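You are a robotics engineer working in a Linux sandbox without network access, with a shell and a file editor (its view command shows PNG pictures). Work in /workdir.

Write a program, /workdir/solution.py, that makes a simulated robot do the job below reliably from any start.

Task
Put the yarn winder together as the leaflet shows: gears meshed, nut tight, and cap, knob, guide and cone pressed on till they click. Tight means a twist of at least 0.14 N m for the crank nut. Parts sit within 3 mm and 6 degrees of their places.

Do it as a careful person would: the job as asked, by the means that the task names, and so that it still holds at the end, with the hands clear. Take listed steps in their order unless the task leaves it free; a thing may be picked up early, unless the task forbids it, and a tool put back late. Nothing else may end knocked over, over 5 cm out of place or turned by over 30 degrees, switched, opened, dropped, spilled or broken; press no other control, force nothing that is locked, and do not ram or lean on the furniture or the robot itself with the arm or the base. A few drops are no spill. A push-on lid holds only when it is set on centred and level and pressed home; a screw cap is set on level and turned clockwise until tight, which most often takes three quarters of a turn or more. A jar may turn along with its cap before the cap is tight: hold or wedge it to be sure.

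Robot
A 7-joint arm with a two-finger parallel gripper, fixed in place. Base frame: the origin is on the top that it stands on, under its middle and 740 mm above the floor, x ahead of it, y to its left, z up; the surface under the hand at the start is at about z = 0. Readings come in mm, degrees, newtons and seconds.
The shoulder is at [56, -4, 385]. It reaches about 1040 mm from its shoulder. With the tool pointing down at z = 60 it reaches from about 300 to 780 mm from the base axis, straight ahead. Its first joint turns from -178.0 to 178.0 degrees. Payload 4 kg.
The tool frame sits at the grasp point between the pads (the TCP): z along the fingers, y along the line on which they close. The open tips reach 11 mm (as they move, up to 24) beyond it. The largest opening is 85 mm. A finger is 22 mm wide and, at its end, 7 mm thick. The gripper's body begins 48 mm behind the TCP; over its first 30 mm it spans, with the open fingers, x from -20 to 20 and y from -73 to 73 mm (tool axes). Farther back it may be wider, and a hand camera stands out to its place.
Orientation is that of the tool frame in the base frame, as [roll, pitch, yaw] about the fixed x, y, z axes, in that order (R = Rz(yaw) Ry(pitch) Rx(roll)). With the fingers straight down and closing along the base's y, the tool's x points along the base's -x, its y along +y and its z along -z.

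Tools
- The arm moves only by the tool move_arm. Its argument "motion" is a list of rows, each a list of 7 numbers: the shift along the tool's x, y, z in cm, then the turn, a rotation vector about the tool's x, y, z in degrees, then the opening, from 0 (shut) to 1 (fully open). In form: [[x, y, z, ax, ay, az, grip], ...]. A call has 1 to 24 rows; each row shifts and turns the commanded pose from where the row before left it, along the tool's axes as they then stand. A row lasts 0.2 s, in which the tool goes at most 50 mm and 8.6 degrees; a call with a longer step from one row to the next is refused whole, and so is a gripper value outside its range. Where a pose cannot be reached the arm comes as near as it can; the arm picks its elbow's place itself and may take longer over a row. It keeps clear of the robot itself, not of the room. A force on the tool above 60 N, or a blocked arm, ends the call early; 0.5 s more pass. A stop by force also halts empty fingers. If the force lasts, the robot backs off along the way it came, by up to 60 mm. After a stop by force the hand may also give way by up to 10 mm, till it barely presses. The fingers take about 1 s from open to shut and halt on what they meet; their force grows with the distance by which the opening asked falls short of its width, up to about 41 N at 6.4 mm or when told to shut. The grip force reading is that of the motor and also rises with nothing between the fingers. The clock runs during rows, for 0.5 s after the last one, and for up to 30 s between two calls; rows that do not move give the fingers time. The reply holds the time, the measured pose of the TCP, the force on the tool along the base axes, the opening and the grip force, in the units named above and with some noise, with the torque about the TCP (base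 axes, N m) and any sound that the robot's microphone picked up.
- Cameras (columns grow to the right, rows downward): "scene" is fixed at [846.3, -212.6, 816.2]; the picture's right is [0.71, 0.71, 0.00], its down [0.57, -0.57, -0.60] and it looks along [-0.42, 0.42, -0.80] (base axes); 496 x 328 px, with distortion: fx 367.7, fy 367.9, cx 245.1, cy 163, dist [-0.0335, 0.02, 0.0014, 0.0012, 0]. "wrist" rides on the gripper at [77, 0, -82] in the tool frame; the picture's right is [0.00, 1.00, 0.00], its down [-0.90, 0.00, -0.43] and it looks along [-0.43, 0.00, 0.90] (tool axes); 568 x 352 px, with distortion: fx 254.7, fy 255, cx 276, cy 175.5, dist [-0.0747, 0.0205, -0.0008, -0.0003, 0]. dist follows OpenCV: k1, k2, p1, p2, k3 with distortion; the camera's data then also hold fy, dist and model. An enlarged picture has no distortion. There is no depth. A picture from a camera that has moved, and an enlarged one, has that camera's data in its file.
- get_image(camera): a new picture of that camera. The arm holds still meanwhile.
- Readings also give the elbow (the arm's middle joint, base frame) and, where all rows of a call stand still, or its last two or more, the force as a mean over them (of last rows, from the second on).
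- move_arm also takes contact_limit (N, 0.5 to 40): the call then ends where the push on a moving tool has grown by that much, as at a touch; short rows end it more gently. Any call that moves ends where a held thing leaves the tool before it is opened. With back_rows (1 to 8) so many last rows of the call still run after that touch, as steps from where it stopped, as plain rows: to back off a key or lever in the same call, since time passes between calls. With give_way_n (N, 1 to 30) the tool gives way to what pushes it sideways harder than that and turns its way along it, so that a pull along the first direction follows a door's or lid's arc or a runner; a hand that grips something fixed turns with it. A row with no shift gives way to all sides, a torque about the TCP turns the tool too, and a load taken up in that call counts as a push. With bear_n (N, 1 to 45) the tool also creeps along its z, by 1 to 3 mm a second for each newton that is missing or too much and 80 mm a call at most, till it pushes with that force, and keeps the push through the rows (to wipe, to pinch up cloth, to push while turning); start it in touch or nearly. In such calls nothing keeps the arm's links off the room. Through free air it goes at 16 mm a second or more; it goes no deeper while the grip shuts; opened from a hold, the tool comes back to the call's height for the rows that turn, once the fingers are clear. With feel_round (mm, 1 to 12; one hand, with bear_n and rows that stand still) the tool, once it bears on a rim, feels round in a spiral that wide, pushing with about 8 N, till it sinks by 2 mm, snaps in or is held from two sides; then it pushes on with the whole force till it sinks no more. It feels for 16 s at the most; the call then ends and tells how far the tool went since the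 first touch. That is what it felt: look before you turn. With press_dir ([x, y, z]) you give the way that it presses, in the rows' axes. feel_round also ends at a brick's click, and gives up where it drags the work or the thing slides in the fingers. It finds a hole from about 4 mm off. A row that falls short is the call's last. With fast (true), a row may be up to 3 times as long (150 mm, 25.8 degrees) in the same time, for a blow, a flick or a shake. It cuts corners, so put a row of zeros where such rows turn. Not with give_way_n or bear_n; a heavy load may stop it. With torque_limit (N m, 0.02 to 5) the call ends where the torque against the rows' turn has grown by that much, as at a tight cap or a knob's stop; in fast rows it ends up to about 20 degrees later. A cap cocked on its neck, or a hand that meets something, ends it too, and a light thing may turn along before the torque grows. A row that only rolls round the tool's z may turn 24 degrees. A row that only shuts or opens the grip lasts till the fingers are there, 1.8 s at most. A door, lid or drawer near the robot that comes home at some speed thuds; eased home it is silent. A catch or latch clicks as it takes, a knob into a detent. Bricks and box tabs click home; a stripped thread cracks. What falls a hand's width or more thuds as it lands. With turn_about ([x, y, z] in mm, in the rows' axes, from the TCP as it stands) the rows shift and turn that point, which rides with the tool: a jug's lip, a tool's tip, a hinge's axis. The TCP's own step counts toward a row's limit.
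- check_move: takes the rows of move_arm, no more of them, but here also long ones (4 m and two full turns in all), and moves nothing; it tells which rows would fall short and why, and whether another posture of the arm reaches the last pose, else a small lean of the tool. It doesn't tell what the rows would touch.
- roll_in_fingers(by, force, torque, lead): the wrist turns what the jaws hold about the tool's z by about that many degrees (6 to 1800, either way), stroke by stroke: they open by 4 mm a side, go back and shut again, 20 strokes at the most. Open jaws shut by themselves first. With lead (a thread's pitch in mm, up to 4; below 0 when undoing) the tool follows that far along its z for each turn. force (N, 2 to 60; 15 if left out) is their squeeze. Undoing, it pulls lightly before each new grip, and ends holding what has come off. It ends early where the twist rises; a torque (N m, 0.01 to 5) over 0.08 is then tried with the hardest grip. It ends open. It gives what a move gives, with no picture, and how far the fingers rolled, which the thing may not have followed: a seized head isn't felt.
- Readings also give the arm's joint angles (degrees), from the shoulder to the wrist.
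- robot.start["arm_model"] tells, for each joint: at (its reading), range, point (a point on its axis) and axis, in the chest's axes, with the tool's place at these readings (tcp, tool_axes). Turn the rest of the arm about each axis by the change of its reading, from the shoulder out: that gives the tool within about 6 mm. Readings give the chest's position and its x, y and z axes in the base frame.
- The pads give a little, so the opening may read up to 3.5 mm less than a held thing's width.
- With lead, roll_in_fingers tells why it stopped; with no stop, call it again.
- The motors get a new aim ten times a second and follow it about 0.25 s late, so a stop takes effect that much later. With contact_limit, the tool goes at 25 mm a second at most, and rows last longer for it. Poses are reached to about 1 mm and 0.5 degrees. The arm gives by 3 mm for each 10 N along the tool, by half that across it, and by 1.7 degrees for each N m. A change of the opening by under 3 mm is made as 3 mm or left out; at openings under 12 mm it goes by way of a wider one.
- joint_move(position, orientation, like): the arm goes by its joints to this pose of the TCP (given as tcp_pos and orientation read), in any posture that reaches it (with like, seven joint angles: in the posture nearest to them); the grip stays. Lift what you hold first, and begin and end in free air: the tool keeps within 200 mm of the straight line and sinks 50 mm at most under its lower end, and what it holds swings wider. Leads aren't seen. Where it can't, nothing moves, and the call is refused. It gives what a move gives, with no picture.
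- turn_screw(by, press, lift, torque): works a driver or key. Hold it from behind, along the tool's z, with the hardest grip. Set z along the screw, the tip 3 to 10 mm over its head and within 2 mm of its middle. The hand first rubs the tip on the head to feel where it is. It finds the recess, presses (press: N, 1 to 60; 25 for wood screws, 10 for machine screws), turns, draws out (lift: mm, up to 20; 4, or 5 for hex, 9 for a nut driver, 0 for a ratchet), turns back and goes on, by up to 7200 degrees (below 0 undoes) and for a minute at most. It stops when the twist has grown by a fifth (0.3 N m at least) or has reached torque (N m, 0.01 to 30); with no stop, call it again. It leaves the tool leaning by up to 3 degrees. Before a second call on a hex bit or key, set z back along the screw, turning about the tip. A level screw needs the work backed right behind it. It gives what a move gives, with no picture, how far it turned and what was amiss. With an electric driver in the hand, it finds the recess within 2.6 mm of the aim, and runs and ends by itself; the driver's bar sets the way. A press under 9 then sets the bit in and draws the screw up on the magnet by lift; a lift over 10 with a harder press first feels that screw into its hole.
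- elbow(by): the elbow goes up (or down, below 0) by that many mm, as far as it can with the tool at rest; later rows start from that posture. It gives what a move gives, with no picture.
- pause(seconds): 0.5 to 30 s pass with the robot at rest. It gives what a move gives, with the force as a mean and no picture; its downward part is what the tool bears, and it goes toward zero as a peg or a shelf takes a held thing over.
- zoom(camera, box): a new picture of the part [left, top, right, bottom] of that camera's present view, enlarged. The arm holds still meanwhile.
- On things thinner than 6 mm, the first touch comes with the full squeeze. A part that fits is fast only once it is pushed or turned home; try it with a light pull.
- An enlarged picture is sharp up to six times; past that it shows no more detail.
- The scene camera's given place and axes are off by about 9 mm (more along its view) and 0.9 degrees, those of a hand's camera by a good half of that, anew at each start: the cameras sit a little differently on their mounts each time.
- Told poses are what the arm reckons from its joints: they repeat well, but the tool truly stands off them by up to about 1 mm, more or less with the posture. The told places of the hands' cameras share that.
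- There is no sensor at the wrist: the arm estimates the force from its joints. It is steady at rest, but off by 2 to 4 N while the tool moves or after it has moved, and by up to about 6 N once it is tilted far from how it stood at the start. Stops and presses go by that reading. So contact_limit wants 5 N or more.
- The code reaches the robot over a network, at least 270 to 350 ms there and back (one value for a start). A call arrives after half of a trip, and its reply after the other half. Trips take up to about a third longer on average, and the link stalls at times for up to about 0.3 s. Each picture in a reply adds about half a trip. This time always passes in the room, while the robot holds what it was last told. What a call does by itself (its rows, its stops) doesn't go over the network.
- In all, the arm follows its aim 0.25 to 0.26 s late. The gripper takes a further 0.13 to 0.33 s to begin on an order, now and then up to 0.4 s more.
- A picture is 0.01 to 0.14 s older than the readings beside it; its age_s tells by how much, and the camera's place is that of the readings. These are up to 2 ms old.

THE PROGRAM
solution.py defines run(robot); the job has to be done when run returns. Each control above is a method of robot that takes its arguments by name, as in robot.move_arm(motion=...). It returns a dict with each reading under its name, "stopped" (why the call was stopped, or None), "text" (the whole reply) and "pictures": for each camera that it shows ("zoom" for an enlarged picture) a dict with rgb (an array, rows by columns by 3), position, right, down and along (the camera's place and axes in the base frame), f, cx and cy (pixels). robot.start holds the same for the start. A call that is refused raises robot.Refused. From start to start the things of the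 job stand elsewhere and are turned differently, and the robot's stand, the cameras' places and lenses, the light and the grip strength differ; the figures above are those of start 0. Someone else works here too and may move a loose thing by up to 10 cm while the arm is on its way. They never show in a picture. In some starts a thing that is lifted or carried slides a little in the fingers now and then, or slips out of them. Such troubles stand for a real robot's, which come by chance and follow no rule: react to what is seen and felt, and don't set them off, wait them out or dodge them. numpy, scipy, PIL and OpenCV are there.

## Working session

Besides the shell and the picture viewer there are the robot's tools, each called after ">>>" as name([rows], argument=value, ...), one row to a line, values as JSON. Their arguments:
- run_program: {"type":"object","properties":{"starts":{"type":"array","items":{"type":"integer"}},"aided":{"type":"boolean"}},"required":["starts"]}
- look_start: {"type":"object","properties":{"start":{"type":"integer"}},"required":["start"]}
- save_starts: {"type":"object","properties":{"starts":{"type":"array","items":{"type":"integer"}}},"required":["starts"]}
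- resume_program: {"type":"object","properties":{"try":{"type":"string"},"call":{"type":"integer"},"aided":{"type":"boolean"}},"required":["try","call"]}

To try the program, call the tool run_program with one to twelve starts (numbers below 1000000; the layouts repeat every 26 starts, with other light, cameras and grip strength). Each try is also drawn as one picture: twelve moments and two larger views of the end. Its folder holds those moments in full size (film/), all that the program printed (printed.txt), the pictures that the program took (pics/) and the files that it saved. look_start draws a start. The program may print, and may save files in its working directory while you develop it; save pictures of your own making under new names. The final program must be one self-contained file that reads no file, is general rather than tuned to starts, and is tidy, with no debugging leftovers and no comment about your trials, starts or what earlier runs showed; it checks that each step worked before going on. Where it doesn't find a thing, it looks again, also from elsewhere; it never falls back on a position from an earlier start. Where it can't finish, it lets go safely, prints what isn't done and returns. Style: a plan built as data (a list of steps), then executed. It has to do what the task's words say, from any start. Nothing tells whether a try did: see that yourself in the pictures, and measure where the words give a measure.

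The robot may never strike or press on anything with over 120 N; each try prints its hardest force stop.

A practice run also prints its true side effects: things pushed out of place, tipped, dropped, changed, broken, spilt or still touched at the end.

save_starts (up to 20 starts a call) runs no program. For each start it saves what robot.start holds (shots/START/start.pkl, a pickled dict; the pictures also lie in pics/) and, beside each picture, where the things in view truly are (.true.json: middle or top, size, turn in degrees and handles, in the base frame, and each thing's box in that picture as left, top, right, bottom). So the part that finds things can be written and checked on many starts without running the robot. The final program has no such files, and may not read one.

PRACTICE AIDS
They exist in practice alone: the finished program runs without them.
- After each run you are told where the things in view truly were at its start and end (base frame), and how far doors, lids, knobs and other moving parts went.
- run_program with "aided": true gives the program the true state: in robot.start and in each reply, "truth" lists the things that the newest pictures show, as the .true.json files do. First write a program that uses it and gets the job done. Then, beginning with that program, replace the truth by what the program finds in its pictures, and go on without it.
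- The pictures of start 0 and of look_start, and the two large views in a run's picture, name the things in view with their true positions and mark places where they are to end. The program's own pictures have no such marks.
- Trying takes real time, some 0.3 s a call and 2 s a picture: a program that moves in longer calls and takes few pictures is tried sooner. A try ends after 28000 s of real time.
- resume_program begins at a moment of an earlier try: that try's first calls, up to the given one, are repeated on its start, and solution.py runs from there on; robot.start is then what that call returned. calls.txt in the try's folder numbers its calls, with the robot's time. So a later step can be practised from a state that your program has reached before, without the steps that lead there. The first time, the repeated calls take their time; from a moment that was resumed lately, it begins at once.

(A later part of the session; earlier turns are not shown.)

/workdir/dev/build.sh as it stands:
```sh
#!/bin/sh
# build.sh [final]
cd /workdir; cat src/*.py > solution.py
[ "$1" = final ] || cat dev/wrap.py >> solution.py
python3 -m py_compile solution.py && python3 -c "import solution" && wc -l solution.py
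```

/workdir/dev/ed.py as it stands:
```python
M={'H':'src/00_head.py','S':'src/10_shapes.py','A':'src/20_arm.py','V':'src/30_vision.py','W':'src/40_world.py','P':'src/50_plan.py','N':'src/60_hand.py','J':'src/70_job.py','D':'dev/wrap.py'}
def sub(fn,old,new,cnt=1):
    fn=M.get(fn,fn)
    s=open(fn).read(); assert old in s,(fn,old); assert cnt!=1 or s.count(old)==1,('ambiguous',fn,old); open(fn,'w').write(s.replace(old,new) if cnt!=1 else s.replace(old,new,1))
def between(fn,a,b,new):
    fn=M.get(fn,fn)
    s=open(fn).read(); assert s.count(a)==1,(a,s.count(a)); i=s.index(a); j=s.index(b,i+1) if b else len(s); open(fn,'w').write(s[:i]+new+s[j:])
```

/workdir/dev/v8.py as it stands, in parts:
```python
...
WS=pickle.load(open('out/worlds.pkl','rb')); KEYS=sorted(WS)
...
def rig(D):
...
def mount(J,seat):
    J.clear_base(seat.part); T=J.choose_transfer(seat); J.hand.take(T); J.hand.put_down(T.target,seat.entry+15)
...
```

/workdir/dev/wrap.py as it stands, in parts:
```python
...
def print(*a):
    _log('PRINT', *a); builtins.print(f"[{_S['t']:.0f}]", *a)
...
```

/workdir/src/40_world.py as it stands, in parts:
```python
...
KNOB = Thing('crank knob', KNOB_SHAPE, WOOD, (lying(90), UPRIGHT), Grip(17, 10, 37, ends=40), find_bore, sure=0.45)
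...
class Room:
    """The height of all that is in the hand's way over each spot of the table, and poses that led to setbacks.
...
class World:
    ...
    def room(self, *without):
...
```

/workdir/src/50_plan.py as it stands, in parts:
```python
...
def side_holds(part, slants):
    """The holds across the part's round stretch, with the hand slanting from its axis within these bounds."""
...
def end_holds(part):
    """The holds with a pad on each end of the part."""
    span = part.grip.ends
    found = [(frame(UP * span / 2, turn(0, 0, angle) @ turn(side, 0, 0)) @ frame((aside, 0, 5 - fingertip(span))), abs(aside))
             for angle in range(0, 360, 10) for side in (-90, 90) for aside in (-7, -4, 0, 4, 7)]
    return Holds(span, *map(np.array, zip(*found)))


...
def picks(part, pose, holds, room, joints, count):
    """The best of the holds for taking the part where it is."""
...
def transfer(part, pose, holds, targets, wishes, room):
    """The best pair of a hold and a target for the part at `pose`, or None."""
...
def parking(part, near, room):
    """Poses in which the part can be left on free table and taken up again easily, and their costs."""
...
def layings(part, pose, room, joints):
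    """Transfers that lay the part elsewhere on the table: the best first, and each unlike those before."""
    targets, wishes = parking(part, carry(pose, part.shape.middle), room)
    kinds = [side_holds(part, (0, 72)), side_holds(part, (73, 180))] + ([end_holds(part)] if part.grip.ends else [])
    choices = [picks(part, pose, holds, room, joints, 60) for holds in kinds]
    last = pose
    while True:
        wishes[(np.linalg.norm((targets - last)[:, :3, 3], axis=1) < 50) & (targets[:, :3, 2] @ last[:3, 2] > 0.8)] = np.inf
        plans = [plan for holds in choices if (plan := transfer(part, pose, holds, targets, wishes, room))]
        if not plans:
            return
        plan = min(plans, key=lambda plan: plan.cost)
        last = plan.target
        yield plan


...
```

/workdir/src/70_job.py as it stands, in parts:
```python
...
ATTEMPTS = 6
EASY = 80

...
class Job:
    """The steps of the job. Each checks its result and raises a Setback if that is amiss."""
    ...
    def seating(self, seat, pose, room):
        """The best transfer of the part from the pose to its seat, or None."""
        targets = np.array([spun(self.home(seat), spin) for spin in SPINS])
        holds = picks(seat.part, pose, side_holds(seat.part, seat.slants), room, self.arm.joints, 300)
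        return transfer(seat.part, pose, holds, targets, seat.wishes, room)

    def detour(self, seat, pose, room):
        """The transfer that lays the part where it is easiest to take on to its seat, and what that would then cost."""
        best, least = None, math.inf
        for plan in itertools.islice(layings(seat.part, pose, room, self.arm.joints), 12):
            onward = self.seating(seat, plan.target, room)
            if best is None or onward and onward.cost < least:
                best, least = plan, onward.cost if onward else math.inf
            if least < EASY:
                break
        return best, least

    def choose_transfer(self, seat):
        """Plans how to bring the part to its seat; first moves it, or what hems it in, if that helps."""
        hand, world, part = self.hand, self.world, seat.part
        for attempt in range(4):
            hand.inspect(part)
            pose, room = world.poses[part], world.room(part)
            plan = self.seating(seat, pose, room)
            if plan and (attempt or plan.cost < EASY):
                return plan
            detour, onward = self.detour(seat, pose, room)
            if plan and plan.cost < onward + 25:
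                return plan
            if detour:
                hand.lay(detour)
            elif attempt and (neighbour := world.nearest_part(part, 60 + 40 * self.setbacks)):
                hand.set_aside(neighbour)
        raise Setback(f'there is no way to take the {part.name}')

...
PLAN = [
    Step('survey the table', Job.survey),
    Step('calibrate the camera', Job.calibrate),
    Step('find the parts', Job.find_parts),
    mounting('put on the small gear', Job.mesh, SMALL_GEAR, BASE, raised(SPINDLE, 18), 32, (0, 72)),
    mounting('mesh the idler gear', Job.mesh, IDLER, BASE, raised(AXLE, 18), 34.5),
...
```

View /workdir/out/a.png

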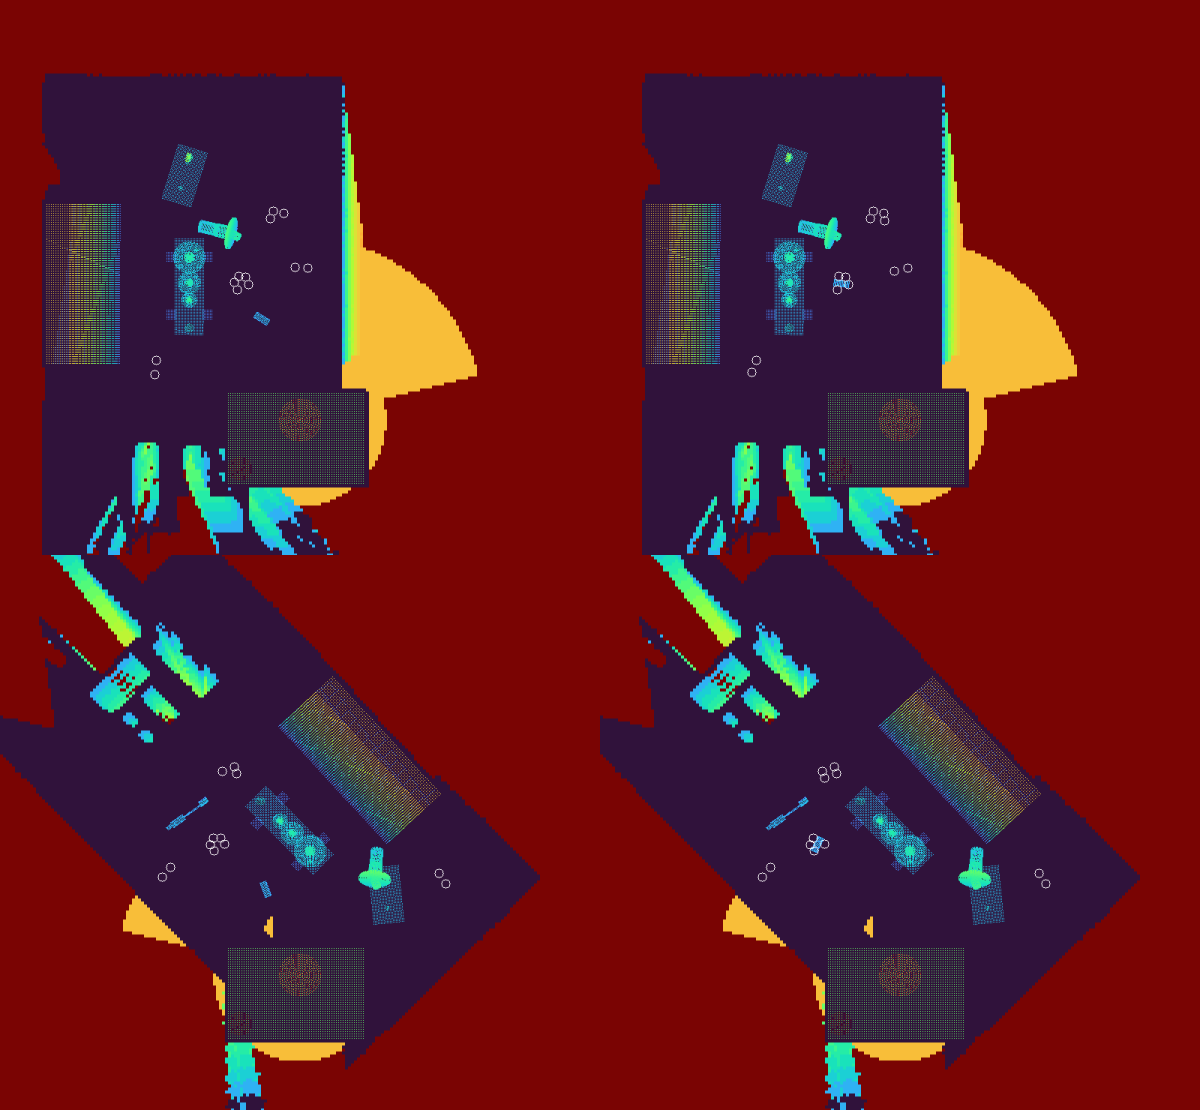

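```bash
cd /workdir; python3 - <<'E'
import sys; sys.path.insert(0,'dev')
from ed import *
sub('P',"    kinds = [side_holds(part, (0, 72)), side_holds(part, (73, 180))] + ([end_holds(part)] if part.grip.ends else [])\n",
"    kinds = [side_holds(part, slants) for slants in ((0, 54), (63, 72), (90, 180))]\n    kinds += [end_holds(part)] if part.grip.ends else []\n")
E
OMP_NUM_THREADS=1 python3 dev/v8.py '[319,323,33,178]' | cut -c1-300; cat > /tmp/t9.py <<'E'
exec(open('dev/v8.py').read().split("if __name__")[0])
def scatter(k): return rig(WS[k])
from multiprocessing import Pool
with Pool(2) as p:
    for s in p.imap(one,KEYS): print(s,flush=True)
E
OMP_NUM_THREADS=1 python3 /tmp/t9.py a b
```

```text
319 guid:R176(36,54) nut:61(18,18) knob:R110(20,10E) knob:R91(0,0E) knob:R92(0,0E) knob:R93(0,0E) FAIL0[there is no way to take the crank knob] knob:R97(18,18) knob:R52(27,63) guid:29(36,54) cone:R128(15,1) cone:52(46,54) | t342 142s
323 knob:R93(20,5E) knob:R90(5,5E) knob:R90(5,5E) knob:R89(5,5E) FAIL0[there is no way to take the crank knob] knob:R96(5,5E) knob:R90(5,5E) knob:R90(5,5E) knob:R91(5,5E) FAIL1[there is no way to take the crank knob] knob:83(54,36) guid:-4(55,54) cone:R123(16,17) cone:57(44,79) | t313 209s
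33 gear:R40(18,18) FAIL0[there is no way to take the crank nut] guid:R160(45,45) nut:52(18,18) cap:50(18,18) knob:R89(10,10E) knob:R91(0,0E) knob:R91(0,0E) knob:R92(0,0E) FAIL0[there is no way to take the crank knob] knob:R96(0,0E) knob:R91(0,0E) knob:R96(18,18) knob:R56(27,63) FAIL1[there is no way
178 nut:R104(36,36) FAIL0[there is no way to take the crank knob] guid:R127(54,36) knob:R117(40,5E) knob:56(36,54) guid:31(27,63) cone:42(36,57) | t246 32s
0 gear:36(36,36) knob:42(17,72) guid:7(54,54) cone:R147(20,17) cone:58(53,74) | t221 30s
1 nut:32(36,36) cone:R114(17,17) knob:R96(10,5E) knob:57(27,63) guid:2(54,54) cone:42(35,68) | t200 32s
2 cone:R135(15,1) knob:56(36,54) guid:5(54,54) cone:R119(17,17) cone:44(44,65) | t179 24s
3 knob:R126(30,0E) knob:88(54,36) guid:34(54,54) cone:65(50,62) | t157 19s
4 knob:R107(0,0E) knob:105(54,36) guid:29(55,54) cone:57(25,71) | t201 33s
5 gear:R71(18,18) nut:22(18,18) cap:47(18,18) knob:R112(0,0E) knob:48(45,45) guid:41(54,54) cone:52(34,68) | t196 28s
6 knob:66(18,72) guid:5(54,54) cone:74(50,71) | t144 13s
7 gear:R42(18,18) knob:R58(27,63) guid:64(54,54) cone:R128(15,1) cone:52(46,54) | t224 41s
8 cone:R127(8,17) knob:R93(10,5E) knob:35(27,63) guid:5(54,54) cone:47(44,65) | t193 20s
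9 cone:R110(22,17) nut:19(18,18) knob:R99(10,5E) knob:53(27,63) guid:14(54,54) cone:35(44,49) | t164 21s
10 knob:66(45,45) guid:8(54,54) cone:60(17,79) | t165 24s
11 knob:61(18,72) guid:-7(55,54) cone:41(36,51) | t154 15s
12 knob:R112(37,54) guid:23(54,54) cone:42(21,68) | t173 18s
13 cone:R112(21,17) gear:R70(18,18) knob:68(27,63) guid:-6(53,54) cone:35(44,49) | t173 18s
14 cone:R138(17,17) knob:45(26,63) guid:21(54,54) cone:R117(17,17) cone:62(38,79) | t196 22s
15 cone:R134(15,1) knob:51(27,63) guid:-14(54,54) cone:36(44,54) | t156 15s
16 gear:R65(18,18) knob:43(27,63) guid:1(54,54) cone:R128(17,1) cone:63(23,79) | t187 22s
17 gear:R62(18,18) knob:R69(27,63) guid:28(54,54) cone:35(35,51) | t164 19s
18 cone:R137(9,1) knob:49(36,54) guid:-12(54,54) cone:49(35,68) | t187 21s
19 knob:R92(1,0) knob:51(27,63) guid:-6(54,54) cone:63(47,75) | t154 17s
Still running in the background as job /tmp/bash_jobs.1000/4cc3b322604d (pid 8483).
```

```bash
cd /workdir; sleep 45; tail -6 /tmp/bash_jobs.1000/4cc3b322604d/stdout; cat > /tmp/t8.py <<'E'
exec(open('dev/v8.py').read().split("if __name__")[0])
seed=int(sys.argv[1]); J=scatter(seed); W=J.world
for st in PLAN[3:9]:
    if st.action is not Job.mount: continue
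    seat=st.arguments[0]; mount(J,seat); W.fixed.add(seat.part)
seat=PLAN[9].arguments[0]; room=W.room(KNOB); pose=W.poses[KNOB]
for k in range(3):
    print('knob at',pose[:3,3],pose[:3,2])
    targets,wishes=parking(KNOB,pose[:3,3],room); up=targets[:,2,2]>.9
    for sl in ((0,45),(54,54),(63,63),(72,72)):
        h=picks(KNOB,pose,side_holds(KNOB,sl),room,J.arm.joints,60); p=transfer(KNOB,pose,h,targets[up],wishes[up],room)
        o=p and J.seating(seat,p.target,room)
        print(sl,len(h.costs),h.costs[:1],p and (round(p.cost),p.target[:3,3]),o and o.cost)
    pose=next(layings(KNOB,pose,room,J.arm.joints)).target
E
for s in 323 319; do OMP_NUM_THREADS=1 python3 /tmp/t8.py $s > /tmp/o$s.txt 2>&1 & done; wait; cat /tmp/o323.txt /tmp/o319.txt
```

```text
18 cone:R137(9,1) knob:49(36,54) guid:-12(54,54) cone:49(35,68) | t187 21s
19 knob:R92(1,0) knob:51(27,63) guid:-6(54,54) cone:63(47,75) | t154 17s
20 gear:R64(18,18) nut:26(18,18) knob:R85(10,10E) knob:52(36,54) guid:27(54,54) cone:67(28,65) | t163 16s
21 cone:R135(9,17) knob:R73(36,54) guid:48(55,54) cone:45(17,68) | t226 23s
22 cone:R125(27,17) knob:48(36,54) guid:11(54,54) cone:59(38,62) | t176 12s
23 nut:23(18,18) cap:31(18,18) knob:R111(10,5E) knob:100(36,54) guid:21(54,54) cone:87(52,71) | t183 28s
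knob at [340.72 118.77   8.56] [-0.53 -0.85  0.  ]
(0, 45) 0 [] None None
(54, 54) 0 [] None None
(63, 63) 0 [] None None
(72, 72) 0 [] None None
knob at [426.37 175.86   8.49] [-0.12 -0.99  0.  ]
(0, 45) 0 [] None None
(54, 54) 0 [] None None
(63, 63) 5 [52.83] None None
(72, 72) 15 [20.23] None None
knob at [440.01 144.02   8.49] [-0.8  0.6  0. ]
(0, 45) 0 [] None None
(54, 54) 0 [] None None
(63, 63) 5 [52.98] None None
(72, 72) 15 [29.25] None None
knob at [307.37  98.66   8.51] [-0.94 -0.35  0.  ]
(0, 45) 0 [] None None
(54, 54) 0 [] None None
(63, 63) 0 [] None None
(72, 72) 0 [] None None
knob at [425.71 210.7    8.49] [-0.89  0.46  0.  ]
(0, 45) 0 [] None None
(54, 54) 0 [] None None
(63, 63) 5 [47.27] None None
(72, 72) 16 [6.1] None None
knob at [407.2  239.98   8.49] [ 0.04 -1.    0.  ]
(0, 45) 0 [] None None
(54, 54) 0 [] None None
(63, 63) 5 [47.27] None None
(72, 72) 16 [6.1] None None
```

```bash
cd /workdir; python3 - <<'E'
import sys; sys.path.insert(0,'dev')
from ed import *
sub('P',"    kinds = [side_holds(part, slants) for slants in ((0, 54), (63, 72), (90, 180))]\n    kinds += [end_holds(part)] if part.grip.ends else []\n",
"    kinds = [side_holds(part, (0, 72)), side_holds(part, (73, 180))] + ([end_holds(part)] if part.grip.ends else [])\n")
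between('J',"    def detour(self","    def choose_transfer",'''    def prospect(self, seat, pose, room):
        """The cost of seating the part from the pose. If that cannot be done, it is a help that it can be stood up."""
        plan = self.seating(seat, pose, room)
        if plan:
            return plan.cost
        holds = picks(seat.part, pose, side_holds(seat.part, (0, 54)), room, self.arm.joints, 1)
        return HOPELESS + holds.costs.min(initial=HOPELESS)

    def detour(self, seat, pose, room):
        """The transfer that lays the part where its prospect is best, and that prospect."""
        best, least = None, math.inf
        for plan in itertools.islice(layings(seat.part, pose, room, self.arm.joints), 12):
            cost = self.prospect(seat, plan.target, room)
            if cost < least:
                best, least = plan, cost
            if least < EASY:
                break
        return best, least

''')
sub('J',"EASY = 80","EASY, HOPELESS = 80, 1000")
E
OMP_NUM_THREADS=1 python3 dev/v8.py '[319,323,33,178]' | cut -c1-400; (OMP_NUM_THREADS=1 python3 dev/v8.py 350 470 > out/v8.txt 2>&1 &)
```

```text
319 guid:R176(36,54) nut:61(18,18) knob:R120(20,10E) knob:R48(36,54) guid:29(36,54) cone:R128(15,1) cone:52(46,54) | t270 56s
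323 knob:R102(20,5E) knob:R47(36,54) guid:-4(55,54) cone:R123(16,17) cone:57(44,79) | t189 53s
33 gear:R40(18,18) FAIL0[there is no way to take the crank nut] guid:R160(45,45) nut:52(18,18) cap:50(18,18) knob:R100(10,10E) knob:R46(36,54) guid:30(36,54) cone:R150(30,1) cone:61(46,65) | t313 67s
178 nut:R104(36,36) FAIL0[there is no way to take the crank knob] guid:R127(54,36) knob:R117(40,5E) knob:56(36,54) guid:31(27,63) cone:42(36,57) | t246 28s
```

```bash
cd /workdir
dev/build.sh; cat dev/chk.py
```

```text
2021 solution.py
import sys,glob,pickle,re,numpy as np
for f in sorted(glob.glob(f'runs/{sys.argv[1]}_*/log.pkl')):
    D=pickle.load(open(f,'rb')); C=[c for c in D['calls'] if not isinstance(c[2],str)]
    heard=[(round(c[2].get('time_s',0)),l[6:].strip()) for c in C for l in c[2]['text'].split('\n') if l.startswith('heard')]
    odd=[l for c in C for l in c[2]['text'].split('\n') if re.search('hardest|trunk|crack|out of reach',l)]
    tw=[c[2]['torque'][2] for c in C if c[0]=='roll_in_fingers']; twt=[l for c in C if c[0]=='roll_in_fingers' for l in c[2]['text'].split('\n') if 'twist' in l]
    F=max(np.linalg.norm(c[2]['force']) for c in C if 'force' in c[2])
    print(f.split('/')[1],heard,'rolls',len(tw),len(twt),'Fmax',round(F),'refused',len(D['calls'])-len(C),'feel',sum('feel_round' in c[1] for c in C),odd[:3])
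```

>>> run_program(starts=[137,138,141,142,151,152,153,154,156,159,160,163], aided=true)

```text
start 137: the program ran to its end; ended at 920 s after 344 calls; force stops 0; side effects: none; picture: runs/031_start137/film.png
truly, at the start (base frame, mm): small gear middle [550.0, -21.0, 27.0], turned -9.0 degrees; idler gear middle [806.0, 168.0, 12.0], turned -15.0 degrees; crank gear middle [560.0, 200.0, 13.0], turned 122.0 degrees; crank nut middle [391.0, 143.0, 8.0], turned -28.0 degrees; axle cap middle [354.0, 73.0, 8.0], turned 117.0 degrees; crank knob middle [484.0, -105.0, 9.0], turned 96.0 degrees; yarn guide middle [223.0, -236.0, 69.0], turned -174.0 degrees; winding cone middle [342.0, -194.0, 43.0], turned 100.0 degrees; leaflet middle [628.0, -156.0, 133.0], turned -136.0 degrees; ledge peg middle [754.0, 351.0, 25.0], turned -135.0 degrees
truly, at the end (base frame, mm): small gear middle [470.0, 53.0, 45.0], turned 6.0 degrees; idler gear middle [438.0, 21.0, 30.0], turned 109.0 degrees; crank gear middle [390.0, -27.0, 31.0], turned -172.0 degrees; crank nut middle [390.0, -27.0, 50.0], turned -74.0 degrees; axle cap middle [438.0, 21.0, 51.0], turned 118.0 degrees; crank knob middle [363.0, -31.0, 48.0], turned -89.0 degrees; yarn guide middle [523.0, 106.0, 82.0], turned -13.0 degrees; winding cone middle [474.0, 55.0, 114.0], turned -150.0 degrees; leaflet middle [628.0, -156.0, 133.0], turned -136.0 degrees; peg block middle [273.0, -230.0, 17.0], turned -174.0 degrees
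[187] mesh the idler gear: the idler gear slipped out of the fingers
[232] mesh the idler gear: the idler gear slipped out of the fingers
END 920

start 138: the program ran to its end; ended at 835 s after 329 calls; force stops 0; side effects: none; picture: runs/031_start138/film.png
truly, at the start (base frame, mm): small gear middle [50.0, 366.0, 27.0], turned 60.0 degrees; idler gear middle [323.0, 391.0, 12.0], turned -165.0 degrees; crank gear middle [341.0, 180.0, 13.0], turned -115.0 degrees; crank nut middle [630.0, 189.0, 8.0], turned -4.0 degrees; axle cap middle [461.0, 199.0, 8.0], turned 122.0 degrees; crank knob middle [797.0, 136.0, 9.0], turned 87.0 degrees; yarn guide middle [711.0, 326.0, 69.0], turned -18.0 degrees; winding cone middle [509.0, 307.0, 40.0], turned -55.0 degrees
truly, at the end (base frame, mm): idler gear middle [375.0, 295.0, 30.0], turned 179.0 degrees; crank gear middle [443.0, 295.0, 31.0], turned -37.0 degrees; crank nut middle [443.0, 295.0, 50.0], turned 26.0 degrees; axle cap middle [376.0, 295.0, 51.0], turned 152.0 degrees; crank knob middle [466.0, 278.0, 48.0], turned -38.0 degrees; yarn guide middle [255.0, 295.0, 82.0], turned -10.0 degrees; winding cone middle [331.0, 299.0, 114.0], turned -108.0 degrees; leaflet middle [347.0, 557.0, 133.0], turned 3.0 degrees; peg block middle [663.0, 341.0, 17.0], turned -18.0 degrees
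[212] mesh the idler gear: the idler gear is not where it was seen
END 835

start 141: the program ran to its end; ended at 759 s after 279 calls; force stops 0; side effects: none; picture: runs/031_start141/film.png
truly, at the start (base frame, mm): small gear middle [283.0, 139.0, 27.0], turned -5.0 degrees; idler gear middle [127.0, 474.0, 12.0], turned 4.0 degrees; crank gear middle [304.0, 404.0, 13.0], turned -108.0 degrees; crank nut middle [581.0, 201.0, 8.0], turned -165.0 degrees; axle cap middle [695.0, 91.0, 8.0], turned -72.0 degrees; crank knob middle [477.0, 423.0, 9.0], turned -94.0 degrees; yarn guide middle [759.0, 293.0, 69.0], turned -17.0 degrees; winding cone middle [386.0, 101.0, 39.0], turned 159.0 degrees; leaflet middle [420.0, 574.0, 133.0], turned 0.0 degrees; flower painting middle [-85.0, 405.0, 60.0], turned 0.0 degrees; ledge peg middle [-31.0, 285.0, 25.0], turned 0.0 degrees; peg stand middle [-55.0, 285.0, 13.0], turned 0.0 degrees; slotted block middle [-85.0, 405.0, 10.0], turned 0.0 degrees
truly, at the end (base frame, mm): small gear middle [380.0, 295.0, 45.0], turned -5.0 degrees; idler gear middle [426.0, 294.0, 30.0], turned -89.0 degrees; crank gear middle [493.0, 295.0, 31.0], turned -43.0 degrees; crank nut middle [493.0, 295.0, 50.0], turned -164.0 degrees; axle cap middle [426.0, 295.0, 51.0], turned 12.0 degrees; crank knob middle [514.0, 276.0, 48.0], turned -44.0 degrees; yarn guide middle [305.0, 295.0, 82.0], turned -1.0 degrees; winding cone middle [376.0, 296.0, 114.0], turned -15.0 degrees; leaflet middle [420.0, 574.0, 133.0], turned 0.0 degrees; peg block middle [711.0, 307.0, 17.0], turned -17.0 degrees
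[208] mesh the crank gear: the crank gear slipped out of the fingers
END 759

start 142: the program ran to its end; ended at 851 s after 314 calls; force stops 0; side effects: none; picture: runs/031_start142/film.png
truly, at the start (base frame, mm): small gear middle [200.0, 221.0, 27.0], turned 152.0 degrees; idler gear middle [295.0, 400.0, 12.0], turned -98.0 degrees; crank gear middle [505.0, 123.0, 13.0], turned 86.0 degrees; crank nut middle [581.0, 341.0, 8.0], turned -68.0 degrees; axle cap middle [757.0, 117.0, 8.0], turned 133.0 degrees; crank knob middle [823.0, 165.0, 9.0], turned -131.0 degrees; yarn guide middle [851.0, 306.0, 69.0], turned -2.0 degrees; winding cone middle [689.0, 107.0, 39.0], turned -178.0 degrees
truly, at the end (base frame, mm): small gear middle [530.0, 245.0, 45.0], turned 83.0 degrees; idler gear middle [575.0, 245.0, 30.0], turned -141.0 degrees; crank gear middle [643.0, 245.0, 31.0], turned -43.0 degrees; crank nut middle [643.0, 245.0, 50.0], turned -68.0 degrees; axle cap middle [575.0, 245.0, 51.0], turned 148.0 degrees; crank knob middle [664.0, 226.0, 48.0], turned -155.0 degrees; yarn guide middle [455.0, 245.0, 82.0], turned -1.0 degrees; winding cone middle [528.0, 249.0, 114.0], turned -60.0 degrees; leaflet middle [568.0, 491.0, 133.0], turned -3.0 degrees; peg block middle [801.0, 308.0, 17.0], turned -2.0 degrees
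[188] mesh the idler gear: the fingers did not close on the idler gear
END 851

start 151: the program ran to its end; ended at 837 s after 320 calls; force stops 0; side effects: none; picture: runs/031_start151/film.png
truly, at the start (base frame, mm): small gear middle [584.0, 177.0, 27.0], turned 17.0 degrees; idler gear middle [607.0, 321.0, 12.0], turned 60.0 degrees; crank gear middle [415.0, 248.0, 13.0], turned 20.0 degrees; crank nut middle [468.0, -103.0, 8.0], turned 118.0 degrees; axle cap middle [500.0, -66.0, 8.0], turned -51.0 degrees; crank knob middle [320.0, 110.0, 9.0], turned -92.0 degrees; yarn guide middle [210.0, -232.0, 69.0], turned -101.0 degrees; winding cone middle [497.0, 119.0, 37.0], turned 40.0 degrees; leaflet middle [629.0, -139.0, 133.0], turned -135.0 degrees
truly, at the end (base frame, mm): small gear middle [470.0, 53.0, 45.0], turned 7.0 degrees; idler gear middle [438.0, 21.0, 30.0], turned 42.0 degrees; crank gear middle [390.0, -27.0, 31.0], turned -170.0 degrees; crank nut middle [390.0, -27.0, 50.0], turned 134.0 degrees; axle cap middle [438.0, 21.0, 51.0], turned -52.0 degrees; crank knob middle [363.0, -32.0, 48.0], turned 134.0 degrees; yarn guide middle [524.0, 106.0, 82.0], turned -133.0 degrees; winding cone middle [466.0, 51.0, 114.0], turned 23.0 degrees; leaflet middle [629.0, -139.0, 133.0], turned -135.0 degrees; peg block middle [218.0, -184.0, 17.0], turned -101.0 degrees
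[539] press on the cap: the axle cap is not where it was seen
END 837

start 152: the program ran to its end; ended at 798 s after 311 calls; force stops 0; side effects: none; picture: runs/031_start152/film.png
truly, at the start (base frame, mm): small gear middle [449.0, 222.0, 27.0], turned -70.0 degrees; idler gear middle [164.0, 317.0, 12.0], turned 100.0 degrees; crank gear middle [294.0, 174.0, 13.0], turned -175.0 degrees; crank nut middle [375.0, 176.0, 8.0], turned 81.0 degrees; axle cap middle [667.0, 51.0, 8.0], turned -83.0 degrees; crank knob middle [424.0, 129.0, 9.0], turned -63.0 degrees; yarn guide middle [799.0, 363.0, 69.0], turned 5.0 degrees; winding cone middle [530.0, 345.0, 41.0], turned -133.0 degrees
truly, at the end (base frame, mm): small gear middle [430.0, 295.0, 45.0], turned -63.0 degrees; idler gear middle [475.0, 295.0, 30.0], turned 95.0 degrees; crank gear middle [543.0, 295.0, 31.0], turned -35.0 degrees; crank nut middle [543.0, 295.0, 50.0], turned 111.0 degrees; axle cap middle [475.0, 295.0, 51.0], turned -22.0 degrees; crank knob middle [566.0, 279.0, 48.0], turned -52.0 degrees; yarn guide middle [355.0, 295.0, 82.0], turned -4.0 degrees; winding cone middle [434.0, 296.0, 114.0], turned -165.0 degrees; leaflet middle [496.0, 551.0, 133.0], turned 0.0 degrees; peg block middle [749.0, 358.0, 17.0], turned 5.0 degrees
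[56] calibrate the camera: the base could not be measured from all sides
END 798

start 153: the program ran to its end; ended at 825 s after 304 calls; force stops 0; side effects: none; picture: runs/031_start153/film.png
truly, at the start (base frame, mm): small gear middle [629.0, -42.0, 27.0], turned 100.0 degrees; idler gear middle [278.0, -170.0, 12.0], turned -77.0 degrees; crank gear middle [314.0, 123.0, 13.0], turned 173.0 degrees; crank nut middle [707.0, -380.0, 8.0], turned 129.0 degrees; axle cap middle [798.0, -116.0, 8.0], turned -23.0 degrees; crank knob middle [696.0, -101.0, 9.0], turned -11.0 degrees; yarn guide middle [721.0, -265.0, 69.0], turned -45.0 degrees; winding cone middle [543.0, -257.0, 39.0], turned 4.0 degrees; leaflet middle [667.0, 144.0, 133.0], turned -45.0 degrees; ledge peg middle [144.0, 259.0, 25.0], turned -45.0 degrees; flower painting middle [191.0, 382.0, 60.0], turned -45.0 degrees; peg stand middle [127.0, 276.0, 13.0], turned -45.0 degrees
truly, at the end (base frame, mm): small gear middle [442.0, -25.0, 45.0], turned 153.0 degrees; idler gear middle [474.0, -57.0, 30.0], turned -99.0 degrees; crank gear middle [522.0, -105.0, 31.0], turned -80.0 degrees; crank nut middle [522.0, -105.0, 50.0], turned -150.0 degrees; axle cap middle [474.0, -57.0, 51.0], turned 37.0 degrees; crank knob middle [527.0, -132.0, 48.0], turned -121.0 degrees; yarn guide middle [389.0, 29.0, 82.0], turned -45.0 degrees; winding cone middle [441.0, -21.0, 114.0], turned -77.0 degrees; leaflet middle [667.0, 144.0, 133.0], turned -45.0 degrees; peg block middle [685.0, -231.0, 17.0], turned -45.0 degrees
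[218] mesh the crank gear: the crank gear slipped out of the fingers
END 824

start 154: the program ran to its end; ended at 904 s after 329 calls; force stops 0; side effects: none; picture: runs/031_start154/film.png
truly, at the start (base frame, mm): small gear middle [451.0, -127.0, 27.0], turned 161.0 degrees; idler gear middle [252.0, -106.0, 12.0], turned -122.0 degrees; crank gear middle [146.0, -229.0, 13.0], turned 27.0 degrees; crank nut middle [375.0, -646.0, 8.0], turned -25.0 degrees; axle cap middle [219.0, -349.0, 8.0], turned 170.0 degrees; crank knob middle [317.0, -818.0, 9.0], turned 143.0 degrees; yarn guide middle [221.0, -634.0, 69.0], turned -121.0 degrees; winding cone middle [244.0, -452.0, 34.0], turned 69.0 degrees; peg block middle [246.0, -591.0, 17.0], turned -121.0 degrees
truly, at the end (base frame, mm): small gear middle [295.0, -330.0, 45.0], turned 106.0 degrees; idler gear middle [295.0, -375.0, 30.0], turned 170.0 degrees; crank gear middle [295.0, -443.0, 31.0], turned -126.0 degrees; crank nut middle [295.0, -443.0, 50.0], turned -70.0 degrees; axle cap middle [295.0, -375.0, 51.0], turned -175.0 degrees; crank knob middle [279.0, -466.0, 48.0], turned -144.0 degrees; yarn guide middle [296.0, -255.0, 82.0], turned -92.0 degrees; winding cone middle [295.0, -334.0, 114.0], turned 90.0 degrees; leaflet middle [555.0, -503.0, 133.0], turned -85.0 degrees; peg block middle [246.0, -591.0, 17.0], turned -121.0 degrees
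END 904

start 156: the program ran to its end; ended at 850 s after 300 calls; force stops 0; side effects: winder cap is still touched; picture: runs/031_start156/film.png
truly, at the start (base frame, mm): small gear middle [485.0, 366.0, 27.0], turned -62.0 degrees; crank gear middle [397.0, 101.0, 13.0], turned 139.0 degrees; crank nut middle [421.0, 364.0, 8.0], turned 151.0 degrees; axle cap middle [726.0, 175.0, 8.0], turned 143.0 degrees; crank knob middle [547.0, 130.0, 9.0], turned -142.0 degrees; yarn guide middle [722.0, 292.0, 69.0], turned 2.0 degrees; winding cone middle [532.0, 352.0, 39.0], turned 17.0 degrees; peg block middle [672.0, 290.0, 17.0], turned 2.0 degrees; leaflet middle [406.0, 511.0, 133.0], turned 2.0 degrees
truly, at the end (base frame, mm): small gear middle [380.0, 245.0, 45.0], turned -121.0 degrees; idler gear middle [425.0, 245.0, 30.0], turned 147.0 degrees; crank gear middle [493.0, 245.0, 31.0], turned -37.0 degrees; crank nut middle [493.0, 245.0, 50.0], turned 122.0 degrees; axle cap middle [632.0, 60.0, 9.0], turned -175.0 degrees; crank knob middle [547.0, 130.0, 9.0], turned -142.0 degrees; yarn guide middle [722.0, 292.0, 69.0], turned 2.0 degrees; winding cone middle [532.0, 352.0, 39.0], turned 17.0 degrees; peg block middle [672.0, 290.0, 17.0], turned 2.0 degrees
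[545] press on the cap: the axle cap slipped out of the fingers
[752] press on the cap: there is no way to take the axle cap
[850] Traceback (most recent call last):
  File "solution.py", line 2016, in run
    try: _run(robot)
         ~~~~^^^^^^^
  File "solution.py", line 1912, in run
    if not job.attempt(step):
           ~~~~~~~~~~~^^^^^^
  File "solution.py", line 1933, in new
    r = old(self, *a, **k)
  File "solution.py", line 1933, in new
    r = old(self, *a, **k)
  File "solution.py", line 1933, in new
    r = old(self, *a, **k)
  File "solution.py", line 1867, in attempt
    step.action(self, *step.arguments)
    ~~~~~~~~~~~^^^^^^^^^^^^^^^^^^^^^^^
  File "solution.py", line 1818, in mount
    plan = self.choose_transfer(seat)
  File "solution.py", line 1742, in choose_transfer
    hand.lay(detour)
    ~~~~~~~~^^^^^^^^
  File "solution.py", line 1588, in lay
    self.put_down(plan.target)
    ~~~~~~~~~~~~~^^^^^^^^^^^^^
  File "solution.py", line 1577, in put_down
    self.lower_load()
    ~~~~~~~~~~~~~~~^^
  File "solution.py", line 1572, in lower_load
    self.let_go(idle)
    ~~~~~~~~~~~^^^^^^
  File "solution.py", line 1933, in new
    r = old(self, *a, **k)
  File "solution.py", line 1560, in let_go
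    self.arm.jaws(load.width + PLAY)
    ~~~~~~~~~~~~~^^^^^^^^^^^^^^^^^^^
  File "solution.py", line 483, in jaws
    self.follow([])
    ~~~~~~~~~~~^^^^
  File "solution.py", line 439, in follow
    stopped = self.call('move_arm', motion=rows, **options)['stopped']
              ~~~~~~~~~^^^^^^^^^^^^^^^^^^^^^^^^^^^^^^^^^^^^
  File "solution.py", line 1932, in new
    if before: before(self, *a, **k)
               ~~~~~~^^^^^^^^^^^^^^^
  File "solution.py", line 1985, in _guard
    if _S['t'] - _S.setdefault('t_step', 0) > 330 or _S['t'] > _LIMIT: raise RuntimeError('dev time limit')
                                                                       ^^^^^^^^^^^^^^^^^^^^^^^^^^^^^^^^^^^^
RuntimeError: dev time limit

END 850

start 159: the program ran to its end; ended at 790 s after 296 calls; force stops 0; side effects: none; picture: runs/031_start159/film.png
truly, at the start (base frame, mm): small gear middle [300.0, 251.0, 27.0], turned -61.0 degrees; idler gear middle [440.0, 403.0, 12.0], turned -48.0 degrees; crank gear middle [191.0, 329.0, 13.0], turned 50.0 degrees; crank nut middle [516.0, 411.0, 8.0], turned -163.0 degrees; axle cap middle [607.0, 399.0, 8.0], turned -10.0 degrees; crank knob middle [832.0, 262.0, 9.0], turned 136.0 degrees; yarn guide middle [808.0, 353.0, 69.0], turned -6.0 degrees; winding cone middle [618.0, 223.0, 30.0], turned -43.0 degrees; leaflet middle [470.0, 574.0, 133.0], turned 0.0 degrees; peg block middle [759.0, 358.0, 17.0], turned -6.0 degrees
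truly, at the end (base frame, mm): small gear middle [430.0, 295.0, 45.0], turned -85.0 degrees; idler gear middle [475.0, 294.0, 30.0], turned -38.0 degrees; crank gear middle [543.0, 295.0, 31.0], turned -34.0 degrees; crank nut middle [543.0, 295.0, 50.0], turned -178.0 degrees; axle cap middle [476.0, 295.0, 51.0], turned 35.0 degrees; crank knob middle [566.0, 279.0, 48.0], turned -11.0 degrees; yarn guide middle [355.0, 295.0, 82.0], turned -45.0 degrees; winding cone middle [434.0, 297.0, 114.0], turned -150.0 degrees; leaflet middle [470.0, 574.0, 133.0], turned 0.0 degrees; peg block middle [759.0, 358.0, 17.0], turned -6.0 degrees
[529] press on the knob: the crank knob is not where it was seen
END 790

start 160: the program ran to its end; ended at 1056 s after 398 calls; force stops 0; side effects: none; picture: runs/031_start160/film.png
truly, at the start (base frame, mm): small gear middle [328.0, 352.0, 27.0], turned -141.0 degrees; idler gear middle [508.0, 107.0, 12.0], turned 141.0 degrees; crank gear middle [328.0, 108.0, 13.0], turned -84.0 degrees; crank nut middle [525.0, 348.0, 8.0], turned 96.0 degrees; axle cap middle [579.0, 175.0, 8.0], turned 44.0 degrees; crank knob middle [566.0, 400.0, 9.0], turned -115.0 degrees; yarn guide middle [924.0, 370.0, 69.0], turned 3.0 degrees; winding cone middle [697.0, 110.0, 39.0], turned 92.0 degrees; ledge peg middle [119.0, 285.0, 25.0], turned 0.0 degrees; brass nut middle [125.0, 200.0, 8.0], turned 180.0 degrees; peg stand middle [95.0, 285.0, 13.0], turned 0.0 degrees; flower painting middle [65.0, 405.0, 60.0], turned 0.0 degrees; ledge peg middle [71.0, 285.0, 25.0], turned 0.0 degrees; slotted block middle [65.0, 405.0, 10.0], turned 0.0 degrees; leaflet middle [577.0, 555.0, 133.0], turned -1.0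 degrees; canvas clamp middle [-16.0, 250.0, 11.0], turned 90.0 degrees
truly, at the end (base frame, mm): small gear middle [530.0, 295.0, 45.0], turned -173.0 degrees; idler gear middle [575.0, 295.0, 30.0], turned -157.0 degrees; crank gear middle [643.0, 295.0, 31.0], turned -44.0 degrees; crank nut middle [643.0, 295.0, 50.0], turned 106.0 degrees; axle cap middle [576.0, 295.0, 51.0], turned 60.0 degrees; crank knob middle [663.0, 276.0, 48.0], turned -124.0 degrees; yarn guide middle [455.0, 295.0, 82.0], turned -7.0 degrees; winding cone middle [527.0, 298.0, 114.0], turned -41.0 degrees; leaflet middle [577.0, 555.0, 133.0], turned -1.0 degrees
[620] press on the knob: the crank knob slipped out of the fingers
[686] press on the knob: the crank knob slipped out of the fingers
[754] press on the knob: the crank knob slipped out of the fingers
[971] press on the cone: the winding cone slipped out of the fingers
END 1056

start 163: the program ran to its end; ended at 916 s after 332 calls; force stops 0; side effects: none; picture: runs/031_start163/film.png
truly, at the start (base frame, mm): small gear middle [550.0, -21.0, 27.0], turned -9.0 degrees; idler gear middle [806.0, 168.0, 12.0], turned -15.0 degrees; crank gear middle [559.0, 200.0, 13.0], turned 122.0 degrees; crank nut middle [391.0, 143.0, 8.0], turned -28.0 degrees; axle cap middle [354.0, 73.0, 8.0], turned 117.0 degrees; crank knob middle [484.0, -104.0, 9.0], turned 96.0 degrees; yarn guide middle [223.0, -236.0, 69.0], turned -174.0 degrees; winding cone middle [342.0, -194.0, 43.0], turned 100.0 degrees; leaflet middle [628.0, -156.0, 133.0], turned -136.0 degrees
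truly, at the end (base frame, mm): small gear middle [470.0, 53.0, 45.0], turned 10.0 degrees; idler gear middle [438.0, 21.0, 30.0], turned -75.0 degrees; crank gear middle [390.0, -27.0, 31.0], turned 180.0 degrees; crank nut middle [390.0, -27.0, 50.0], turned -73.0 degrees; axle cap middle [438.0, 21.0, 51.0], turned 104.0 degrees; crank knob middle [362.0, -27.0, 48.0], turned -26.0 degrees; yarn guide middle [524.0, 106.0, 82.0], turned -138.0 degrees; winding cone middle [474.0, 55.0, 114.0], turned -146.0 degrees; leaflet middle [628.0, -156.0, 133.0], turned -136.0 degrees; peg block middle [273.0, -230.0, 17.0], turned -174.0 degrees
END 916
```

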